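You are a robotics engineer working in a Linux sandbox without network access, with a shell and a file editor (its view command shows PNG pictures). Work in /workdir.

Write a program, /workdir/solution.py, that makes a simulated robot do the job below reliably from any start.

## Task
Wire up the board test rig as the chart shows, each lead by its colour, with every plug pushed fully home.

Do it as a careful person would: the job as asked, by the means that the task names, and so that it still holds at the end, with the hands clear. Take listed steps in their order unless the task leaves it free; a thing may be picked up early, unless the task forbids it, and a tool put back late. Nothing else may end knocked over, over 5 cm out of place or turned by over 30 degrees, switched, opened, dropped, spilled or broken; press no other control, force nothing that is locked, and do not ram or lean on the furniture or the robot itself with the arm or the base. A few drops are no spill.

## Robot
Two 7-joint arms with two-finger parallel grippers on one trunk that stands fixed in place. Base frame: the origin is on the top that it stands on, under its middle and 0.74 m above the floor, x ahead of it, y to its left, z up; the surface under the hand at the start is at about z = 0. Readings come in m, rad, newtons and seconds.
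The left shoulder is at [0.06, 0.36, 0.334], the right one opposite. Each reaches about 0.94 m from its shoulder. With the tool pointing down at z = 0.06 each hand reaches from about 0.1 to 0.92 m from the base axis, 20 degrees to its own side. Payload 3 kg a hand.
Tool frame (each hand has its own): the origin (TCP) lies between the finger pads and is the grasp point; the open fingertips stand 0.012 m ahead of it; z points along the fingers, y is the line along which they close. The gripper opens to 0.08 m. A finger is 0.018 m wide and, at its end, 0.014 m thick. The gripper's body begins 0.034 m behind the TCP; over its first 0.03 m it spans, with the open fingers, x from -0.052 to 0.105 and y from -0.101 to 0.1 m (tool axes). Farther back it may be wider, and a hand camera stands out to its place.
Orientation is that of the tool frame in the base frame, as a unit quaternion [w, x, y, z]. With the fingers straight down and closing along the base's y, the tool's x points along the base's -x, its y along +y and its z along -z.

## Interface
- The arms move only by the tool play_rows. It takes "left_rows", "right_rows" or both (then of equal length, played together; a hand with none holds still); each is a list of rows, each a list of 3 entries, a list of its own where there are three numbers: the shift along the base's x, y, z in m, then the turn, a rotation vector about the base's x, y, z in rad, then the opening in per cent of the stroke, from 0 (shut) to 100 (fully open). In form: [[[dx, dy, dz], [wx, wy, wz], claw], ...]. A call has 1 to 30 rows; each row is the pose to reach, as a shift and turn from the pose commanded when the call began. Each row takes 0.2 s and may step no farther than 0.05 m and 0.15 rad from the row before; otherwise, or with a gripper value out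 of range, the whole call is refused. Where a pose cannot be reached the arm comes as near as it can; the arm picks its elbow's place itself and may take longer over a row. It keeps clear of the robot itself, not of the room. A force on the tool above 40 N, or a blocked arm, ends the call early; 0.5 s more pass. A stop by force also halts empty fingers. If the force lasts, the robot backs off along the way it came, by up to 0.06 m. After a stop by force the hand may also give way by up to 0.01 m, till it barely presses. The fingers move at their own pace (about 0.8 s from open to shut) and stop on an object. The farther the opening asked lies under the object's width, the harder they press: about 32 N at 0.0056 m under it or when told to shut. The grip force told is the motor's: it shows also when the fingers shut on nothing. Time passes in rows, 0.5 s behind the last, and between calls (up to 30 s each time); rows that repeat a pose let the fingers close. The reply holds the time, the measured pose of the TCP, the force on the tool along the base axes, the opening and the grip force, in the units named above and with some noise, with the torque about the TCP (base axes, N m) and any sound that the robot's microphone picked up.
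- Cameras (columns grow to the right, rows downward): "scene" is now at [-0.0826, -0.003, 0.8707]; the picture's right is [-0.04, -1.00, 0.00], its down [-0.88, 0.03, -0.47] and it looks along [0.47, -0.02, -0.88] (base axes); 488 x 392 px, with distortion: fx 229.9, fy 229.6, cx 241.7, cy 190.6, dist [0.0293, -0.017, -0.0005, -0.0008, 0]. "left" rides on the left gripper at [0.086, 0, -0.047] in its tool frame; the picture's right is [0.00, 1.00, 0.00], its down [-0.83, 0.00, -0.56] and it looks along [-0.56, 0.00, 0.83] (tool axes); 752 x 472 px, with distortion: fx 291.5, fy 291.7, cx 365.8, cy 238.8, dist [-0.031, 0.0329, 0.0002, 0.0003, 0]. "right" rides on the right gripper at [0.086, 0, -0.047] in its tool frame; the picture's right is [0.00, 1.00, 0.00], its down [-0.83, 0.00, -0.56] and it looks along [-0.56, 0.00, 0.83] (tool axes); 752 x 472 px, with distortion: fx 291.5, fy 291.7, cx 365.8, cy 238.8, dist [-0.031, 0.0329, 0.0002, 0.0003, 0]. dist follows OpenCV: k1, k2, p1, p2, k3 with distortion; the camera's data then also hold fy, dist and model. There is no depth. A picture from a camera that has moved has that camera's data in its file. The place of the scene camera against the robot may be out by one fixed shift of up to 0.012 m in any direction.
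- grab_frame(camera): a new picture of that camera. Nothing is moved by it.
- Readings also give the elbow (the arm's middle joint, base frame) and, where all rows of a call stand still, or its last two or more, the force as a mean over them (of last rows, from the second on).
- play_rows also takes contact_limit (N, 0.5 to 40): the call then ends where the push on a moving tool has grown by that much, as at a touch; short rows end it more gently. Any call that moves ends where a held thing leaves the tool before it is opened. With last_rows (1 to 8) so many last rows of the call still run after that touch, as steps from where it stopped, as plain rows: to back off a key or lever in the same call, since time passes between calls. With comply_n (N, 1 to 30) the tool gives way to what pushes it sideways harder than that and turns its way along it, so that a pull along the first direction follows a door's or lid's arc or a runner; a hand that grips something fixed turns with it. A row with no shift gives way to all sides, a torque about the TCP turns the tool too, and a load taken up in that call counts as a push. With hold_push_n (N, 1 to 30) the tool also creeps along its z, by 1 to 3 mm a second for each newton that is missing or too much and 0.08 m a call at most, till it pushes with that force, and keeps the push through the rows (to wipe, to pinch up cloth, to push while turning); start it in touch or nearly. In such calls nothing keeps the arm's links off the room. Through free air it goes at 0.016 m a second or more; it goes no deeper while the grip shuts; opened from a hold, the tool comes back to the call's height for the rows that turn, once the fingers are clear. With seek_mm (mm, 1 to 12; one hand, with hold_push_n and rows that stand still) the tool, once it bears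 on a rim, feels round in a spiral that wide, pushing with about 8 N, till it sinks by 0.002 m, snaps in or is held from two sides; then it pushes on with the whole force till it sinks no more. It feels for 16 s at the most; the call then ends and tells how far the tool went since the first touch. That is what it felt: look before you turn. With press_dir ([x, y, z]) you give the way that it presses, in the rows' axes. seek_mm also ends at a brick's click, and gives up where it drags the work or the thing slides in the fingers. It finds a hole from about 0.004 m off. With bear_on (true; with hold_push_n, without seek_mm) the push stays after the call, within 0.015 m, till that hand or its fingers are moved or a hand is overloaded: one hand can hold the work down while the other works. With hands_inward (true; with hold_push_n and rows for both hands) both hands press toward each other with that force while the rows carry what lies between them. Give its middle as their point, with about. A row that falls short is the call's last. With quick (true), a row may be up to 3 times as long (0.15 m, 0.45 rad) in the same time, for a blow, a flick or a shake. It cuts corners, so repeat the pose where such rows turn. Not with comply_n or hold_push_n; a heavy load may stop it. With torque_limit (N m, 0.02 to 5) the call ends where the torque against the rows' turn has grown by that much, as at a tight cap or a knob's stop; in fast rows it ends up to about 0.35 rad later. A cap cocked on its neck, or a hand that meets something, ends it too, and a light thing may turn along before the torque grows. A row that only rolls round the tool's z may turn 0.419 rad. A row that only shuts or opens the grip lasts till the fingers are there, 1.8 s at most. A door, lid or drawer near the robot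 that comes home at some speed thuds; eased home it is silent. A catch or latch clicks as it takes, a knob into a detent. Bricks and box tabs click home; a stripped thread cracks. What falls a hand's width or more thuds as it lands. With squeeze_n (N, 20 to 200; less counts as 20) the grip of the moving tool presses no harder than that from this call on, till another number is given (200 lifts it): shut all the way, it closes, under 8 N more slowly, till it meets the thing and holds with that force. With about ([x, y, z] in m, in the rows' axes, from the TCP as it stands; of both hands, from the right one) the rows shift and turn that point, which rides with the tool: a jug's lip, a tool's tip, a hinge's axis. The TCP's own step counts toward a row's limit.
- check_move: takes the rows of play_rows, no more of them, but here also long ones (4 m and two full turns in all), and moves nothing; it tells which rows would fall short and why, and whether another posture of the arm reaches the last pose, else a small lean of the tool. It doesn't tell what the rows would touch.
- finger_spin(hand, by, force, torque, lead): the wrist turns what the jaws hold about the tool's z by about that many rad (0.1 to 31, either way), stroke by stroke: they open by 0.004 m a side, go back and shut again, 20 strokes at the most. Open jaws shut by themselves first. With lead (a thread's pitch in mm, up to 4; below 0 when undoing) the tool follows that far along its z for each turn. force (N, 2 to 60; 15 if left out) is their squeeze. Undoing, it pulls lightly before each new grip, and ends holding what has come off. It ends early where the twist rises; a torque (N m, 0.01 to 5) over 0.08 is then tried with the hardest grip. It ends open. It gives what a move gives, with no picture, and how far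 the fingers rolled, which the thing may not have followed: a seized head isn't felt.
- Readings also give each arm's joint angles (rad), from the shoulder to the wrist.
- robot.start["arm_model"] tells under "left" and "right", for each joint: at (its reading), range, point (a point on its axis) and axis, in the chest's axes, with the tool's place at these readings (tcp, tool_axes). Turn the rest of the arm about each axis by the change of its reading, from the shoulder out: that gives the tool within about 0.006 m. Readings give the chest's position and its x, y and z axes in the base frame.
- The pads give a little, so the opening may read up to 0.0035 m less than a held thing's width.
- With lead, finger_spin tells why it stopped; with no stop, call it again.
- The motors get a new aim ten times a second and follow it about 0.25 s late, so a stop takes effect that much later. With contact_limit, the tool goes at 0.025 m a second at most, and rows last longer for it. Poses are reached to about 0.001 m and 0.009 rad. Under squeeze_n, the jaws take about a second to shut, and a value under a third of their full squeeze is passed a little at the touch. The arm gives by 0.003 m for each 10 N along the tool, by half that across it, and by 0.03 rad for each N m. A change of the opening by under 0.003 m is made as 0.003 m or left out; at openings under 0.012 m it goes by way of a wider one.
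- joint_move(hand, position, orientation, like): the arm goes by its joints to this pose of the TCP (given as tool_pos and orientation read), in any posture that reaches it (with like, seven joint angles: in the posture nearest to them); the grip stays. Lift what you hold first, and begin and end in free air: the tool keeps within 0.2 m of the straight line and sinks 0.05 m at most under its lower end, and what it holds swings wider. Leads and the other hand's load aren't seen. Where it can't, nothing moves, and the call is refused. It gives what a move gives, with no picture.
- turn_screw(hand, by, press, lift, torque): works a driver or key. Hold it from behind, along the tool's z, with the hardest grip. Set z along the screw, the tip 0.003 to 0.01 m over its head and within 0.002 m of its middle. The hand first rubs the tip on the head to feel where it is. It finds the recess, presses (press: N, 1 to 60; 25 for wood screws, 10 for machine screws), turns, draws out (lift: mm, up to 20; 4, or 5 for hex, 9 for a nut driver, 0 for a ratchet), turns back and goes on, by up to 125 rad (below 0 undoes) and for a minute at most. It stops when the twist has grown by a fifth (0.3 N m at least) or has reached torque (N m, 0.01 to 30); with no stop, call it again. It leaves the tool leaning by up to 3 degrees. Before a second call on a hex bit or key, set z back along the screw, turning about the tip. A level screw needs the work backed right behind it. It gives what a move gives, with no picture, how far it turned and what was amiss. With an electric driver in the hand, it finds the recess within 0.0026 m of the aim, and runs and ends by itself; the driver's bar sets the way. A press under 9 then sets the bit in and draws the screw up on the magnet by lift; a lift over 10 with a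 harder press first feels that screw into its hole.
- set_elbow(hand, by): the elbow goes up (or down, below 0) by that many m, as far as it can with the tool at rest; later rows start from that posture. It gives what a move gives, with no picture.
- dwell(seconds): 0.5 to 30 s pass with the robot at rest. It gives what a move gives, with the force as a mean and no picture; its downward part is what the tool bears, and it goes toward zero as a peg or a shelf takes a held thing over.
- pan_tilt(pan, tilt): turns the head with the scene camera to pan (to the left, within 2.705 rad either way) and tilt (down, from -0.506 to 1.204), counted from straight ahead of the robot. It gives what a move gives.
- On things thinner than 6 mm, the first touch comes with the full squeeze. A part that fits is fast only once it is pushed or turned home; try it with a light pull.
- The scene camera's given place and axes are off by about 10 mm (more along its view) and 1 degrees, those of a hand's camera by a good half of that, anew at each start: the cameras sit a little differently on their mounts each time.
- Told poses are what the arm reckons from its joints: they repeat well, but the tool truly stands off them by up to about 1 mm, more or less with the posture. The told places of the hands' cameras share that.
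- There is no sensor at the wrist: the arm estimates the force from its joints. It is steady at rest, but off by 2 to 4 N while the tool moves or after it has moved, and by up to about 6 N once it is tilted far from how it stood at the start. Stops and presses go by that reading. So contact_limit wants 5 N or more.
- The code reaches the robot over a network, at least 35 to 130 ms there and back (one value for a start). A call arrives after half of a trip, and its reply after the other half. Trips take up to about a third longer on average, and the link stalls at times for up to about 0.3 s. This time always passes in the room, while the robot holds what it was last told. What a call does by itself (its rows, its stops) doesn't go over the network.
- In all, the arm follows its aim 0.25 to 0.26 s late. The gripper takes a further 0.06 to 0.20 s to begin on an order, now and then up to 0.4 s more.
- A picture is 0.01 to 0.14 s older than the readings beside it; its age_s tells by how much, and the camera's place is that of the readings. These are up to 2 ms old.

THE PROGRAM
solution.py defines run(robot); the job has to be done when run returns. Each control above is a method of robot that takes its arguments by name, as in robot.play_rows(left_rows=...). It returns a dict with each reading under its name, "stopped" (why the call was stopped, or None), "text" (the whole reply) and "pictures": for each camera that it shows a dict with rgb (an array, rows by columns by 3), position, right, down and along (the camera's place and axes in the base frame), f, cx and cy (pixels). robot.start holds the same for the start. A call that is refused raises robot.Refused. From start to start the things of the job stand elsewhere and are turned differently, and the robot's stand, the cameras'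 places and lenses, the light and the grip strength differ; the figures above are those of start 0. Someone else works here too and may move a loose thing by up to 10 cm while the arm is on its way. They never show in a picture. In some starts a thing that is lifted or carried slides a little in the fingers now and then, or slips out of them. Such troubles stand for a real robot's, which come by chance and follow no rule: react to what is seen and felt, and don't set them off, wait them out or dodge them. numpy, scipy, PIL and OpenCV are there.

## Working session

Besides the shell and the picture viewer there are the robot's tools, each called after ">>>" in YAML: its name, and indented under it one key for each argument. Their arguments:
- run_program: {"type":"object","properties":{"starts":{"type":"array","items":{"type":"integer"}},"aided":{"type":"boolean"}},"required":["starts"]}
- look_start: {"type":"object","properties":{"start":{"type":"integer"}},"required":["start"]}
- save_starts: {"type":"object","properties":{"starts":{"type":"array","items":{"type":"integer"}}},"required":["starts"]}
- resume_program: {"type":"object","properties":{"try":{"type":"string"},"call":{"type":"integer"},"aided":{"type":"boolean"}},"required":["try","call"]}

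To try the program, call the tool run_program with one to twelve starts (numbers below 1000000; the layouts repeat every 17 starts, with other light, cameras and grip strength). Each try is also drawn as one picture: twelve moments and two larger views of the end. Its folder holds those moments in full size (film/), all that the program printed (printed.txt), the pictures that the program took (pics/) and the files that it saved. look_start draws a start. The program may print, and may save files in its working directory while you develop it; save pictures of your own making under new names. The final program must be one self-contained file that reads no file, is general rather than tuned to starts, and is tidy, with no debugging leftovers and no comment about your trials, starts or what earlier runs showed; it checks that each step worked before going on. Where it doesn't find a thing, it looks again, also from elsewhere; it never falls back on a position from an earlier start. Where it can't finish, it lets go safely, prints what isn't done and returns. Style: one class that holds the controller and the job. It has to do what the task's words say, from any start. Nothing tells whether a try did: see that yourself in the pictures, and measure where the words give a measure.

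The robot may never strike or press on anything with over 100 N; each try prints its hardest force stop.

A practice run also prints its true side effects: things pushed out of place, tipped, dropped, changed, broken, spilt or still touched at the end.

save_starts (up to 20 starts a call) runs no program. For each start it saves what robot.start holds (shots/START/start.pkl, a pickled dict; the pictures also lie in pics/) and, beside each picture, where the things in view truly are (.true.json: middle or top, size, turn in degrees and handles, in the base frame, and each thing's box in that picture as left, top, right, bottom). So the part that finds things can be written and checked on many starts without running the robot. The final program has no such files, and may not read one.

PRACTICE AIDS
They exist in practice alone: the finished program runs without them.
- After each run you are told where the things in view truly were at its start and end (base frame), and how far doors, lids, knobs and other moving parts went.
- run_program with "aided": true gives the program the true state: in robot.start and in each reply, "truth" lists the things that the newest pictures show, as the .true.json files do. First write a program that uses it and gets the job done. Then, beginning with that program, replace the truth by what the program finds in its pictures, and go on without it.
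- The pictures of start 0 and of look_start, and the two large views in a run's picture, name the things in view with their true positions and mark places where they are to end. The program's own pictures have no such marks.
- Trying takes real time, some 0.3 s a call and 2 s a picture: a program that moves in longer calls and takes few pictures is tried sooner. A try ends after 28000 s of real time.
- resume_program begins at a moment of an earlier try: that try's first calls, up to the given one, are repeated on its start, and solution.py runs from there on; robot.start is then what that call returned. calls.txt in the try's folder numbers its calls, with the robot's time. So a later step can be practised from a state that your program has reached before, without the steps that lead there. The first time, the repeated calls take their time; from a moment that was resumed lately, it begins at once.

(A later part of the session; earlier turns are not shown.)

```bash
cd /workdir; sed -n 1,420p src/h_job.py
```

```text
# ---------------------------------------------------------------- the controller and the job

class RigWirer:
    """One hand works at a time while the other waits aside. A step that fails raises RuntimeError."""

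    def __init__(self, robot):
        self.robot = robot
        self.state = robot.start
        self.hand = None
        self.arms, self.nominal, self.opening, self.mount_error, self.rigs = {}, {}, {}, {}, {}
        for hand in HANDS:
            self.arms[hand] = arm_model(robot.start["arm_model"][hand], np.array(robot.start["chest position"]))
            self.nominal[hand] = compose(invert(self.pose(hand)), told_pose(robot.start["pictures"][hand]))
            self.opening[hand] = robot.start[hand + "_finger_gap"]
            self.mount_error[hand] = np.zeros(6)
        self.wiring = {}
        self.plugged = {}
        self.loose = {colour: [] for colour in PLUGS}
        self.linked = set()
        self.moves = dict.fromkeys(PLUGS, 0)
        self.missed = []
        self.held = None
        self.squeeze = FULL_GRIP
        self.heard = {"snap": 0, "pop": 0}

    # ------------------------------------------------------------ readings and motion

    @property
    def arm(self):
        return self.arms[self.hand]

    @property
    def rig(self):
        return self.rigs[self.hand]

    @property
    def gap(self):
        return self.state[self.hand + "_finger_gap"]

    @property
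    def force(self):
        return np.array(self.state.get(self.hand + "_mean force", self.state[self.hand + "_force"]))

    @property
    def angles(self):
        return np.array(self.state[self.hand + "_joint angles"])

    def pose(self, hand=None):
        hand = hand or self.hand
        rotation = Rotation.from_quat(np.roll(self.state[hand + "_orientation"], -1))
        return np.array(self.state[hand + "_tool_pos"]), rotation.as_matrix()

    def call(self, control, **arguments):
        """Calls one of the robot's controls, and listens for plugs that snap in or pop out."""
        reply = control(**arguments)
        for sound in self.heard:
            self.heard[sound] += str(reply.get("heard")).count(sound)
        return reply

    def picture(self, camera):
        return self.call(self.robot.grab_frame, camera=camera)["pictures"][camera]

    def look(self):
        return make_view(self.picture(self.hand), self.nominal[self.hand], self.mount_error[self.hand])

    def play(self, shift=(0, 0, 0), swing=(0, 0, 0), step=0.02, hold=0, **limits):
        """Shifts and turns the tool evenly. With limits, tells whether one of them stopped the motion."""
        count = int(np.clip(np.ceil(max(np.linalg.norm(shift) / step, np.linalg.norm(swing) / 0.1)), 1, 30 - hold))
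        claw = float(np.clip(100 * self.opening[self.hand] / STROKE, 0, 100))
        rows = [[[float(v) * k / count for v in shift], [float(v) * k / count for v in swing], claw]
                for k in [*range(1, count + 1), *[count] * hold]]
        self.state = self.call(self.robot.play_rows, **{self.hand + "_rows": rows}, squeeze_n=self.squeeze, **limits)
        if self.state["stopped"] and not limits:
            raise RuntimeError(self.state["stopped"])
        return bool(self.state["stopped"])

    def move(self, goal, **options):
        """A short straight move. With limits, tells whether one of them stopped it."""
        position, rotation = self.pose()
        stopped = self.play(goal[0] - position, turn_between(rotation, goal[1]), **options)
        if not stopped and np.linalg.norm(self.pose()[0] - goal[0]) > 0.008:
            raise RuntimeError("the arm fell short of its goal")
        return stopped

    def set_fingers(self, opening, squeeze=FULL_GRIP):
        self.opening[self.hand], self.squeeze = opening, squeeze
        self.play(hold=2)

    def travel(self, *goals, tolerance=0.015, onward=()):
        """A long move near the straight lines through some poses, in postures that keep the elbow in and up."""
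        for cramped in [False] if self.held else [abs(self.angles[4]) > 2.7, True]:
            if cramped:
                any(self.joint_move(*way) for way in ways_out(self.arm, self.angles, self.pose()[0])[:30:5])
            path = plan_path(self.arm, self.angles, [self.pose(), *goals], onward, tolerance, bool(self.held))
            if path and all((self.carry if self.held else self.joint_move)(*stop) for stop in path):
                return
        raise RuntimeError("the way is out of the arm's reach")

    def drive(self, control, **arguments):
        self.state = self.call(control, hand=self.hand, **arguments)
        if self.state["stopped"]:
            raise RuntimeError(self.state["stopped"])

    def joint_move(self, goal, like):
        """Takes the arm to a pose in a given posture, and tells whether the robot found a way."""
        with contextlib.suppress(self.robot.Refused):
            self.drive(self.robot.joint_move, position=goal[0].tolist(), like=like.tolist(),
                       orientation=np.roll(Rotation.from_matrix(goal[1]).as_quat(), 1).tolist())
            return True
        return False

    def carry(self, goal, like):
        """A slow move that ends as soon as the held lead pulls. An arm that strays from its posture is set right."""
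        position, rotation = self.pose()
        if self.play(goal[0] - position, turn_between(rotation, goal[1]), step=0.01, contact_limit=10):
            raise RuntimeError("the lead is caught or has left the fingers")
        arrived = np.linalg.norm(self.pose()[0] - goal[0]) < 0.008
        extra = strain(self.arm, self.angles[None])[0] - strain(self.arm, like[None])[0]
        delicate = goal[0][2] > 0.15 or max(like[4], self.angles[4]) > 1.5
        if not arrived or extra > 6 or delicate and np.abs(self.angles - like).max() > 0.3:
            if self.joint_move(goal, like):
                return True
            self.ease()
        return arrived

    def ease(self):
        """Brings a strained arm into an easier posture, above all to keep its elbow off the wall."""
        if strain(self.arm, self.angles[None])[0] > 8:
            self.joint_move(self.pose(), easier_posture(self.arm, self.pose(), self.angles))

    def rise(self, height=CLEAR_HEIGHT):
        """Takes the hand straight up, and frees the open fingers of a cable that holds them back."""
        for opening, reach, limit in ((0.07, 1, 10), (0.006, 1, 10), (0.07, 1, 10), (0.07, 2, 10), (0.006, 2, 10),
                                      (0.07, 2, 22), (0.006, 1, 22)):
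            up = height - self.pose()[0][2]
            if up < 0.01 or not self.play([0, 0, up], step=0.006, contact_limit=limit) or self.held:
                return
            self.shed_cable(opening, reach)
        raise RuntimeError("a cable holds the hand back")

    def shed_cable(self, opening, reach):
        """A cable sticks to a finger or hangs round both: they open wide and give way to its pull, or they shut."""
        position, rotation = self.pose()
        side = rotation[:, 1] * np.sign(self.force @ rotation[:, 1])
        self.play([0, 0, np.clip(0.075 - position[2], -0.02 * reach, 0)])
        if opening > 0.01:
            self.opening[self.hand] = opening
            self.play(0.04 * reach * side * [1, 1, 0], step=0.008, hold=3, contact_limit=10)
        else:
            self.set_fingers(0.0, LIGHT_GRIP)
            self.set_fingers(self.gap + opening)

    def park(self):
        self.rise()
        self.travel((PARK * [1, -inward(self.arm), 1], fingers_down(0, 0.7)), tolerance=0.05)

    def use(self, hand):
        if hand != self.hand:
            self.park()
            self.hand = hand
            self.travel((np.array([0.42, -0.2 * inward(self.arms[hand]), 0.35]), fingers_down()), tolerance=0.05)

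    # ------------------------------------------------------------ finding the rig

    def find_rig(self):
        """Parks the hands, spots the rig with the head and measures it with each hand's camera."""
        for self.hand in HANDS:
            self.opening[self.hand], (x, _, z) = 0.0, self.pose()[0]
            self.play([min(0.46 - x, 0), 0, max(0.52 - z, 0)], hold=2)
            self.park()
        pan, tilt = self.state["head pan, tilt"]
        for turn_by, lift_by in ((0, 0), (0, 0.15), (0.3, 0.1), (-0.3, 0.1)):
            if turn_by or lift_by:
                self.state = self.call(self.robot.pan_tilt, pan=pan + turn_by, tilt=tilt - lift_by)
            guess = spot_rig(make_view(self.picture("scene")))
            if guess:
                break
        else:
            raise RuntimeError("the rig was not found")
        for hand in HANDS:
            self.use(hand)
            guess = self.measure_rig(guess)
            for aside in (0.0, -0.2 * inward(self.arms[hand])):
                self.look_down(place(guess, [-0.19, aside, 0]), 0.24)
                self.note_links()

    def measure_rig(self, guess):
        """Pictures of the sockets from several sides give the rig's pose and how the camera sits."""
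        side = 1 if self.hand == "left" else -1
        for extra in (0.0, 0.03, -0.03):
            pictures, rig = [], None
            for back, aside, height, yaw, tilt in ((0.10, 0.10, 0.15, 0.0, 0.5), (0.09, 0.02, 0.10, 0.3, 0.4),
                                                   (0.09, 0.14, 0.10, -0.3, 0.4), (0.07, 0.06, 0.07, 0.0, 0.2)):
                self.travel((place(rig or guess, [-back, side * aside + extra, height]),
                             fingers_down(side * yaw, tilt)), tolerance=0.025)
                pictures.append(self.picture(self.hand))
                rig = rig or match_sockets(make_view(pictures[-1]), guess)
                if rig is None:
                    break
            self.rise()
            result = rig and adjust(pictures, self.nominal[self.hand], rig)
            if result:
                self.rigs[self.hand], self.mount_error[self.hand] = result
                return self.rig
        raise RuntimeError("the sockets were not found")

    # ------------------------------------------------------------ finding the plugs

    def free_sockets(self, colour):
        return [name for name in self.wiring[colour] if name not in self.plugged]

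    def middle(self, colour):
        """The place along the rig midway between a lead's sockets."""
        return np.mean([SOCKETS[name] for name in self.wiring[colour]])

    def note_links(self):
        """Notes the leads that cross, but go to such different parts of the rig that they must not be hooked."""
        self.linked |= {pair for pair in crossings(self.loose) if np.ptp([*map(self.middle, pair)]) > 0.15}

    def look_down(self, point, height=0.15, nearest=-0.09):
        """Maps the bench from above a point and notes the loose plugs that show."""
        if point[1] * inward(self.arm) > 0.2 and len(self.rigs) == 2:
            self.use("left" if point[1] > 0 else "right")
        x, y, _ = within(self.rig, point)
        self.rise()
        self.travel((place(self.rig, [min(x, nearest) + 0.065, y, height]), self.rig[1] @ fingers_down(0, -0.35)))
        bench = bench_map(self.look(), self.rig, self.plugged)
        counts = {colour: len(self.free_sockets(colour)) for colour in self.wiring}
        bench.leads = map_leads(bench, self.rig, self.plugged)
        bench.plugs = {colour: find_plugs(bench, self.rig, colour)[:count] if count else []
                       for colour, count in counts.items()}
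        for colour, found in bench.plugs.items():
            for plug in found:
                survey_plug(plug, bench)
            unseen = [old for old in self.loose[colour] if (height > 0.2 or not on_map(bench, old.middle))
                      and all(np.linalg.norm(old.middle - plug.middle) > 0.03 for plug in found)]
            self.loose[colour] = (found + unseen)[:counts[colour]]
        return bench

    def survey(self):
        for y in sorted((-0.19, 0.19), key=lambda y: abs(y - self.pose()[0][1])):
            self.look_down(np.array([self.rig[0][0] - 0.19, y, 0]), 0.24)
        self.note_links()

    def locate(self, colour, rank=lambda plug: 0):
        """A bench map from above a lead's loose plugs, or above the first in rank if they lie apart.

        The bench is searched if they are not where they were last seen.
        """
        search = [(-0.17, y, 0.24) for y in (0.25, -0.25)] + [(-0.1, y, 0.15) for y in np.arange(-0.3, 0.41, 0.14)]
        search += [(-0.26, y, 0.24) for y in (0.35, 0.12, -0.12, -0.35)]
        asides = itertools.cycle((0.0, 0.0, 0.045, -0.045, 0.09, -0.09))
        for looks in range(24):
            if self.loose[colour]:
                self.loose[colour].sort(key=rank)
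                points = [plug.middle for plug in self.loose[colour]]
                point = np.mean(points, 0) if np.ptp(points, axis=0).max() < 0.09 else points[0]
                del self.loose[colour][0]
                bench = self.look_down(point + [0, next(asides), 0])
                if any(np.linalg.norm(plug.middle - point) < 0.06 or looks > 2 for plug in bench.plugs[colour]):
                    return bench
            elif search:
                x, y, height = search.pop(0)
                self.look_down(place(self.rig, [x, y, 0]), height)
        raise LookupError("no loose plug was found")

    # ------------------------------------------------------------ handling a plug

    def check_hold(self, shape):
        if not 2 * shape.half_width - 0.0028 < self.gap < shape.widest:
            raise RuntimeError("the plug is not between the fingers")

    def take(self, step):
        """Shuts the fingers on a plug, or lightly on its cable. A plug for a socket is taken higher and flattened."""
        plug, grasp = step.plug, step.grasp
        self.missed.append(grasp.tool[0])
        height = max(grasp.height, plug.shape.half_height - 0.0018) if step.name else grasp.height
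        tool = shifted(self.approach(plug, grasp, step.bench), [0, 0, height - grasp.height])
        self.move(tool, step=0.002, hold=2, contact_limit=7)
        short = self.pose()[0] - tool[0]
        if np.linalg.norm(short) > 0.0055 or height + short[2] > plug.shape.half_height + 0.0005:
            raise RuntimeError("something lies under the hand")
        self.set_fingers(0.0, FULL_GRIP if grasp.on_body and not step.name else LIGHT_GRIP)
        if step.name and self.gap > THICKEST_CABLE:
            self.flatten(height + short[2] + 0.002)
        if grasp.on_body:
            self.check_hold(plug.shape)
        elif not EMPTY_GAP < self.gap < (plug.shape.widest if grasp.behind < 0.025 else THICKEST_CABLE):
            raise RuntimeError("the cable is not between the fingers")
        self.missed.pop()

    def approach(self, plug, grasp, bench):
        """Brings the open fingers right over a grasp; gives its pose after a second look from close by.

        Among hanging cables the fingers come down shut and push them aside, so that none gets between them.
        """
        tool, sweeping = grasp.tool, grasp.hanging > 4
        self.travel((np.r_[tool[0][:2], CLEAR_HEIGHT], tool[1]), onward=[tool, *grasp.onward])
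        self.opening[self.hand] = 0.0 if sweeping else grasp.opening
        self.move(shifted(tool, [0, 0, 0.046]), hold=1)
        if grasp.on_body:
            pose, fits = fit_plug(self.look(), grey_near(bench, plug.middle), plug.colour, plug.pose,
                                  [0.002, 0.003, 0.001, 0.05, 0.03, 0.06], 10.0)
            if fits.sum() > 20 and fits.mean() > 0.4:
                tool = grasp_pose(pose, grasp)
            elif grasp.hanging + grasp.lying == 0 and misses_near(tool, self.missed) < 2:
                raise RuntimeError("the plug is no longer where it was seen")
        above = shifted(tool, [0, 0, 0.0145 - grasp.height])
        if sweeping:
            start = shifted(above, sweep_start(self.rig, self.plugged, plug, tool))
            self.move(shifted(start, [0, 0, 0.032]), hold=1)
            self.move(start, step=0.005, contact_limit=8)
            self.move(above, step=0.005, contact_limit=8)
            self.set_fingers(grasp.opening)
        else:
            self.move(shifted(above, [0, 0, 0.006]))
        return tool

    def flatten(self, press):
        """Presses a lightly held plug onto the bench, since its cable may have tipped it, and then grips it hard."""
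        top = self.pose()[0][2]
        self.play([0, 0, -press], step=0.002, hold=2)
        self.set_fingers(0.0)
        self.play([0, 0, press - top + self.pose()[0][2]], hold=1)

    def draw_back(self, grasp):
        """Brings the held plug far enough from the rig to pass up by its knobs and the plugs that are in."""
        x, y, _ = within(self.rig, self.pose()[0])
        crowded = any(abs(SOCKETS[name] - y) < 0.05 + grasp.behind for name in self.plugged)
        room = x + min((0.08 if crowded else 0.055) + grasp.behind, 0.14)
        if room > 0.002:
            self.play(-room * self.rig[1][:, 0] + [0, 0, 0.002], step=0.005, contact_limit=25)

    def lift(self, plug, grasp):
        """Draws a plug out from under the cables that cross it and lifts it."""
        x, y, _ = within(plug.pose, plug.hanging).T
        crossing = x[(np.abs(y) < 0.008) & (x > -0.02 - 2 * grasp.behind) & (x < plug.shape.pin + 0.003)]
        if len(crossing) > 10:
            self.play(-min(plug.shape.pin + 0.006 - np.median(crossing), 0.045) * grasp.ahead + [0, 0, 0.003],
                      step=0.005, contact_limit=8)
        self.draw_back(grasp)
        self.rise(CARRY_HEIGHT)

    def lay_out(self, step):
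        """Lifts a whole lead till it hangs free of all others, and lands its far plug on a clear spot."""
        colour = step.plug.colour
        self.travel(*step.lifting, onward=step.landing[:1], tolerance=0.025)
        self.linked = {pair for pair in self.linked if colour not in pair}
        self.travel(*step.landing, onward=[(step.far_spot + [0.02, 0, CARRY_HEIGHT], fingers_down(0, step.grasp.tilt))])
        self.loose[colour], step.spots = [laid_plug(step.far_spot)], step.near_spots

    def lay_down(self, step):
        """Lays the held plug on a clear place, trailing it so that it lies straight."""
        plug, grasp = step.plug, step.grasp
        _, pose = laying_pose(self.arm, step.spots, grasp)
        trail = np.array([0 if grasp.on_body else min(grasp.behind, 0.04), 0, 0])
        self.travel((np.r_[(pose[0] + trail)[:2], CARRY_HEIGHT], pose[1]), onward=[pose])
        self.move(shifted(pose, trail + [0, 0, 0.04]))
        self.move(pose, step=0.005, contact_limit=7)
        self.loose[plug.colour] = [laid_plug(pose[0] * [1, 1, 0] + [grasp.behind, 0, 0]), *self.other_plugs(plug)]
        self.release()

    def other_plugs(self, plug):
        return [other for other in self.loose[plug.colour] if other is not plug]

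    def release(self):
        """Opens the fingers and takes them up.

        A cable may cling to one of them. So they shut once more, and rise till a plugged lead would be taut.
        """
        self.held, cable = None, self.gap < THICKEST_CABLE
        self.set_fingers(max(self.gap + 0.009, 0.015))
        if cable:
            self.rise(CARRY_HEIGHT)
            self.set_fingers(0.0, LIGHT_GRIP)
            self.set_fingers(0.015)
        self.rise(FREE_HEIGHT)
        if cable and self.plugged:
            self.ease()
            self.rise(TAUT_HEIGHT)

    def let_go(self):
        """After a step that failed: lays down whatever is held and takes the hand up out of the way."""
        if self.held and self.gap > EMPTY_GAP:
            try:
                self.draw_back(self.held.grasp)
                self.rise(CARRY_HEIGHT)
                self.lay_down(self.held)
            except RuntimeError as trouble:
                print(f"The plug is put down on the spot: {trouble}")
        if self.opening[self.hand] == 0 and self.gap > EMPTY_GAP:
            self.play([0, 0, min(0.018 - self.pose()[0][2], 0)], step=0.005, contact_limit=8)
            self.release()
        self.held = None
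        if np.linalg.norm(self.force) > 12 and self.pose()[0][2] > 0.07:
            self.shed_cable(0.006, 2)
        self.rise(FREE_HEIGHT)

    def carry_out(self, step):
        """Takes a plug, and plugs it in if the step names a socket; else lays it down in a better place."""
        plug, grasp = step.plug, step.grasp
        self.take(step)
        self.held, hold = step, hold_on(self.pose(), plug, grasp, creep(plug, grasp))
        self.lift(plug, grasp)
        if step.lifting:
            self.lay_out(step)
        if not step.name:
            return self.lay_down(step)
        self.check_hold(plug.shape)
        socket, step.at_socket = self.aim(plug, step.name, hold), True
        rest = self.enter(plug.shape, socket, hold)
        self.level(plug.shape, socket, hold, rest)
        self.push_home(plug.shape, socket, hold, rest)
        self.leave_socket(plug, step.name)

    def leave_socket(self, plug, name):
        self.plugged[name], self.held = plug.colour, None
        self.loose[plug.colour] = self.other_plugs(plug)
        self.set_fingers(2 * plug.shape.half_width + 0.009)
```

```bash
cd /workdir; sed -n 420,741p src/h_job.py
```

```text
        self.set_fingers(2 * plug.shape.half_width + 0.009)
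        self.play(self.rig[1] @ [-0.012, 0, 0.03], step=0.012)
        self.rise(FREE_HEIGHT)

    def aim(self, plug, name, hold):
        """Carries the plug to its socket and looks past it; gives the socket's pose as the camera sees it."""
        socket = socket_point(self.rig, name), self.rig[1]
        side = np.sign(within(socket, self.pose()[0])[1]) or 1.0

        def tool_at(back, aside, up):
            return compose(socket, compose((np.array([-plug.shape.pin - back, aside, up]), np.eye(3)), invert(hold)))

        self.travel((tool_at(0.03, 0.018 * side, 0.045)[0], self.rig[1] @ fingers_down(0, 0.25)),
                    onward=[tool_at(0.012, 0, 0.028), tool_at(-plug.shape.pin, 0, 0)])
        for aside in (0.018, -0.018, 0.0):
            self.move(tool_at(0.012, aside * side, 0.028), hold=1)
            self.check_hold(plug.shape)
            offset = socket_offset(self.look(), self.rig, name, self.plugged)
            if offset is not None:
                return shifted(socket, offset)
        return socket

    def tip(self, shape, socket, hold):
        """Where the tip of the held plug's pin is in a socket's frame."""
        return within(socket, place(compose(self.pose(), hold), [shape.pin, 0, 0]))

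    def enter(self, shape, socket, hold):
        """Feeds the pin into the socket gently; feels for the hole, also higher and lower, if it meets the rim."""
        axis, self.heard["snap"] = socket[1][:, 0], 0
        start = compose(shifted(socket, -(shape.pin + 0.005) * axis), invert(hold))
        self.move(shifted(start, [0, 0, 0.024] - 0.004 * axis))
        for up in (0.0, 0.004, -0.004):
            if self.move(shifted(start, [0, 0, up] - 0.002 * axis), step=0.005, contact_limit=12):
                raise RuntimeError("the plug bumps into something before the socket")
            self.move(shifted(start, [0, 0, up]), hold=2)
            self.check_hold(shape)
            rest, enough = self.force, shape.entered + 0.001 * bool(up)
            self.play((enough + 0.008) * axis, step=0.0012, hold=2, contact_limit=12)
            if self.tip(shape, socket, hold)[0] > enough:
                return rest
            self.play(-0.003 * axis, hold=1)
            self.play(hold=3, hold_push_n=12, seek_mm=4, press_dir=axis.tolist())
            if "sank" in str(self.state["stopped"]):
                enough = 0.002 + 0.0015 * bool(up)
            if self.heard["snap"] or self.tip(shape, socket, hold)[0] > enough:
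                return rest
            self.play(-0.011 * axis, step=0.004, hold=1)
        raise RuntimeError("the pin does not enter the socket")

    def level(self, shape, socket, hold, rest):
        """A pin that found its hole only with the hand held higher points downward: the hand leans to level it."""
        higher = self.tip(shape, socket, hold)[2]
        if higher < 0.0017 or self.heard["snap"]:
            return
        self.play((self.force - rest) * GIVE / 2, step=0.004, hold=1, contact_limit=40)
        position, rotation = self.pose()
        for angle in np.arange(min(higher / (shape.pin + 0.003), 0.22), 0.05, -0.04):
            lean = turn(-angle * socket[1][:, 1])
            goal = socket[0] + lean @ (position - socket[0]), lean @ rotation
            if place(goal, HAND_POINTS)[:, 2].min() > 0.008:
                self.move(goal, step=0.002, hold=1, contact_limit=15)
                return

    def push_home(self, shape, socket, hold, rest):
        """Pushes till the plug snaps home, giving way to side forces. One that jams is worked up and down."""
        axis, level = socket[1][:, 0], self.pose()[0][2]
        for lift in (0, 12, -12, 20, -20):
            for _ in range(7):
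                load, depth = self.force - rest, self.tip(shape, socket, hold)[0]
                push = -load @ axis
                if self.heard["snap"]:
                    return
                self.check_hold(shape)
                if push > 32 or depth > shape.pin + 0.004 or (level - self.pose()[0][2]) * np.sign(lift) > 0.006:
                    break
                ahead = np.clip(shape.pin - depth + 0.001, 0.0015, (36 - push) * GIVE)
                self.play(ahead * axis + (load + push * axis - [0, 0, lift]) * GIVE, step=0.0012, hold=2,
                          contact_limit=40)
            self.play((self.force - rest) * GIVE, step=0.004, hold=2, contact_limit=40)
            if depth > shape.pin + 0.004:
                break
        if not self.heard["snap"]:
            raise RuntimeError("the plug does not snap home")

    # ------------------------------------------------------------ choosing the next step

    def spots(self, plug, bench, wanted):
        """The places where a plug may be laid near the rig's y = wanted."""
        ends = [SOCKETS[name] for name in self.wiring[plug.colour] if name in self.plugged]
        ends += [rig_y(self.rig, other) for other in self.other_plugs(plug)]
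        return clear_spots(self.rig, bench, plug.colour, wanted, ends[0] if ends else wanted + 0.1)

    def plan_step(self, hand, plug, bench, spots, name=None, extra=0.0):
        """A hand's step that takes a plug for a socket, or else to lay it on one of some spots, with its cost."""
        scene = self.arms[hand], self.rigs[hand], self.plugged, self.missed, plug
        cost, grasp = plugging_grasp(*scene, name) if name else fetching_grasp(*scene)
        if grasp and not name:
            cost += laying_pose(self.arms[hand], spots, grasp)[0]
        return SimpleNamespace(cost=cost + extra - 2 * plug.clarity + (hand != self.hand), hand=hand, plug=plug,
                               grasp=grasp, name=name, bench=bench, spots=spots, lifting=None, at_socket=False)

    def perform(self, steps):
        """Carries out the cheapest of some steps and tells whether it worked."""
        step = min(steps, key=lambda step: step.cost)
        if step.cost == np.inf:
            raise LookupError("a plug lies where no hand can take it")
        self.use(step.hand)
        worked = self.attempt(self.carry_out, step)
        if step.at_socket and step.name not in self.plugged:
            self.reseat(step.plug.colour, step.name)
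        return worked

    def plug_one(self, colour):
        """Puts in one plug of a lead. If no grasp is fit for that, a plug is only laid in a better way."""
        bench = self.locate(colour)
        plugs = bench.plugs[colour]
        spots = {id(plug): self.spots(plug, bench, rig_y(self.rig, plug)) for plug in plugs}
        steps = [self.plan_step(hand, plug, bench, spots[id(plug)], name, extra)
                 for hand in HANDS for extra, plug, name in pair_up(self.rig, plugs, self.free_sockets(colour))]
        if all(step.cost == np.inf for step in steps):
            steps = [self.plan_step(hand, plug, bench, spots[id(plug)]) for hand in HANDS for plug in plugs]
        self.perform(steps)

    def shift_lead(self, colour, slot):
        """Moves a lead to a slot nearby, plug by plug, the leading one first."""
        way = np.sign(slot - np.mean([rig_y(self.rig, plug) for plug in self.loose[colour]]))
        overview = self.look_down(place(self.rig, [-0.16, slot - 0.05 * way, 0]), 0.24)
        for side in (way, -way):
            def rank(plug):
                return -side * plug.middle[1]

            bench = self.locate(colour, rank)
            plug = min(bench.plugs[colour], key=rank)
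            spots = self.spots(plug, overview, slot + side * LEAD_WIDTH / 2)
            in_place = np.linalg.norm((plug.middle - spots[0][1])[:2]) < 0.02
            if not (in_place or self.perform([self.plan_step(hand, plug, bench, spots) for hand in HANDS])):
                return

    def lift_lead(self, colour, slot):
        """Lifts a lead out from among the others and lays it in a slot, the held plug on the hand's inward side."""
        overview = self.look_down(place(self.rig, [-0.16, slot, 0]), 0.24)
        bench, steps = self.locate(colour), []
        for hand, plug in itertools.product(HANDS, bench.plugs[colour]):
            spots = self.landing_spots(hand, overview, colour, slot)
            step = self.plan_step(hand, plug, bench, spots)
            step.spots = self.spots(plug, bench, rig_y(self.rig, plug))
            if step.grasp and step.grasp.behind < 0.065:
                step.cost += self.plan_lifting(step, plug.cable[:20][-1][0], overview, spots)
            else:
                step.cost = np.inf
            steps.append(step)
        self.perform(steps)

    def landing_spots(self, hand, overview, colour, slot):
        """The places for the far plug of a lead that a hand lands in a slot."""
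        aside = inward(self.arms[hand]) * LEAD_WIDTH / 2
        return clear_spots(self.rigs[hand], overview, colour, slot - aside, slot + 4 * aside, (0.0, 2 * aside))

    def plan_lifting(self, step, bend, overview, spots):
        """Adds to a step the way to lift its lead over its bend and to land it on one of some spots; gives the cost."""
        arm, rig = self.arms[step.hand], self.rigs[step.hand]
        lifting, step.lifting = lifting_path(arm, bend, step.grasp)
        landing, step.far_spot, step.landing = landing_path(arm, rig, spots, step.grasp)
        far_y = within(rig, step.far_spot)[1]
        step.near_spots = clear_spots(rig, overview, step.plug.colour, far_y + inward(arm) * LEAD_WIDTH, far_y)
        return lifting + landing

    # ------------------------------------------------------------ checking the sockets

    def plug_in(self, colour, name):
        """Looks at a socket from above; gives the plug of this colour that sticks in it, or None."""
        for aside in (0.0, 0.03, -0.03):
            bench = self.look_down(place(self.rig, [0, SOCKETS[name] + aside, 0]), 0.15, nearest=-0.03)
            plug = plug_at_socket(bench, (socket_point(self.rig, name), self.rig[1]), colour)
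            if plug and (plug.out < OUT_LIMIT or aside):
                return plug
        return None

    def take_seated(self, plug, name):
        """Shuts the fingers on a plug that sticks in a socket, and gives the socket's pose."""
        socket = socket_point(self.rig, name), self.rig[1]
        grasp = socket_grasp(self.rig, plug, socket)
        self.travel((np.r_[grasp.tool[0][:2], CLEAR_HEIGHT], grasp.tool[1]), onward=[grasp.tool])
        self.opening[self.hand] = grasp.opening
        self.move(shifted(grasp.tool, [0, 0, 0.03]), hold=2)
        if self.move(grasp.tool, step=0.003, contact_limit=7):
            raise RuntimeError("something lies under the hand")
        self.set_fingers(0.0)
        self.check_hold(plug.shape)
        self.held = SimpleNamespace(hand=self.hand, plug=plug, grasp=grasp,
                                    spots=self.spots(plug, plug.bench, SOCKETS[name]))
        return socket

    def reseat(self, colour, name):
        """Pushes a plug home that sticks in its socket only in part, if there is one."""
        plug = self.plug_in(colour, name)
        if plug:
            socket, self.heard["snap"] = self.take_seated(plug, name), 0
            self.push_home(plug.shape, socket, compose(invert(self.pose()), plug.pose), self.force)
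            self.leave_socket(plug, name)

    def pull_out(self, plug, name):
        """Draws a held plug out of its socket, in short steps so that the fingers cannot slide onto its cable."""
        start, pops = self.pose()[0], self.heard["pop"]
        for _ in range(8):
            self.play(-0.004 * self.rig[1][:, 0], step=0.0012, hold=1, contact_limit=40)
            self.check_hold(plug.shape)
            if np.linalg.norm(self.pose()[0] - start) > plug.shape.pin:
                self.heard["pop"] = pops
                del self.plugged[name]
                return
        raise RuntimeError("the plug does not come out")

    def start_over(self, colour):
        """Retrieves a plug that cannot be had: the lead is unplugged, lifted by that end and laid out anew."""
        name = next(name for name in self.wiring[colour] if name in self.plugged)
        slot = np.clip(self.middle(colour) + self.rig[0][1], -0.2, 0.2) - self.rig[0][1]
        overview = self.look_down(place(self.rig, [-0.16, slot, 0]), 0.24)
        plug = self.plug_in(colour, name)
        if plug is None:
            del self.plugged[name]
            return
        socket, step = self.take_seated(plug, name), self.held
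        self.plan_lifting(step, place(socket, [-0.17, 0, 0]), overview,
                          self.landing_spots(self.hand, overview, colour, slot))
        self.pull_out(plug, name)
        self.draw_back(step.grasp)
        self.rise(CARRY_HEIGHT)
        self.lay_out(step)
        self.lay_down(step)

    def inspect(self):
        """Looks at every plug that was put in, and sees to those that are missing or stand out.

        For each pop that was heard, the plug that stands out farthest counts among these.
        """
        out = {}
        for name in sorted(self.plugged, key=lambda name: inward(self.arm) * SOCKETS[name]):
            plug = self.plug_in(self.plugged[name], name)
            out[name] = plug.out if plug else np.inf
        faulty = [name for rank, name in enumerate(sorted(out, key=out.get, reverse=True))
                  if out[name] > OUT_LIMIT or rank < self.heard["pop"]]
        for name in faulty:
            self.attempt(self.reseat, self.plugged.pop(name), name)
        self.heard["pop"] = 0
        if faulty:
            raise RuntimeError(f"the plug was not home in {', '.join(faulty)}")

    # ------------------------------------------------------------ the job

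    def attempt(self, action, *arguments):
        """Does something and tells whether it worked; if not, says why and frees the hand."""
        try:
            action(*arguments)
            return True
        except (RuntimeError, self.robot.Refused) as trouble:
            print(f"Trouble: {trouble}")
        for _ in range(2):
            with contextlib.suppress(RuntimeError, self.robot.Refused):
                self.let_go()
                break
        return False

    def connect(self, colour):
        attempts, self.missed = 0, []
        while self.free_sockets(colour):
            if attempts == 8:
                raise LookupError("its plug cannot be brought home")
            count = len(self.plugged)
            self.attempt(self.plug_one, colour)
            attempts = 0 if len(self.plugged) > count else attempts + 1

    def choose_action(self, colours):
        """A lead to go on with, and what to do with it. One that is half in or out of sight comes first."""
        for colour in colours:
            if len(self.free_sockets(colour)) == 1:
                return colour, self.connect
        if len(colours) > 1:
            self.attempt(self.survey)
        for colour in colours:
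            if not self.loose[colour]:
                return colour, self.locate
        colour, slot, lifted = next_action(self.rig, self.wiring, {colour: self.loose[colour] for colour in colours},
                                           self.linked, [colour for colour in colours if self.moves[colour] < 3])
        if slot is None:
            return colour, self.connect
        self.moves[colour], self.missed = self.moves[colour] + 1, []
        return colour, functools.partial(self.lift_lead if lifted else self.shift_lead, slot=slot)

    def wire_up(self):
        """Sorts and connects the leads, till all have had their turn or a plug is heard to pop out."""
        waiting, restarted = set(), set()
        for _ in range(30):
            colours = [colour for colour in self.wiring if self.free_sockets(colour) and colour not in waiting]
            if not colours or self.heard["pop"]:
                return
            colour, action = self.choose_action(colours)
            try:
                self.attempt(action, colour)
            except LookupError as trouble:
                print(f"Trouble with the {colour} lead: {trouble}")
                if len(self.free_sockets(colour)) == 1 and colour not in restarted:
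                    restarted.add(colour)
                    self.attempt(self.start_over, colour)
                else:
                    waiting.add(colour)

    def run(self):
        self.wiring = CHART
        if any(self.attempt(self.find_rig) for _ in range(3)):
            for _ in range(5):
                self.wire_up()
                if self.attempt(self.inspect) and not any(map(self.free_sockets, self.wiring)):
                    break
        self.attempt(self.park)
        for colour in self.wiring:
            for name in self.free_sockets(colour):
                print(f"Not done: the {colour} lead is not in the socket {name}.")


def run(robot):
    RigWirer(robot).run()
```

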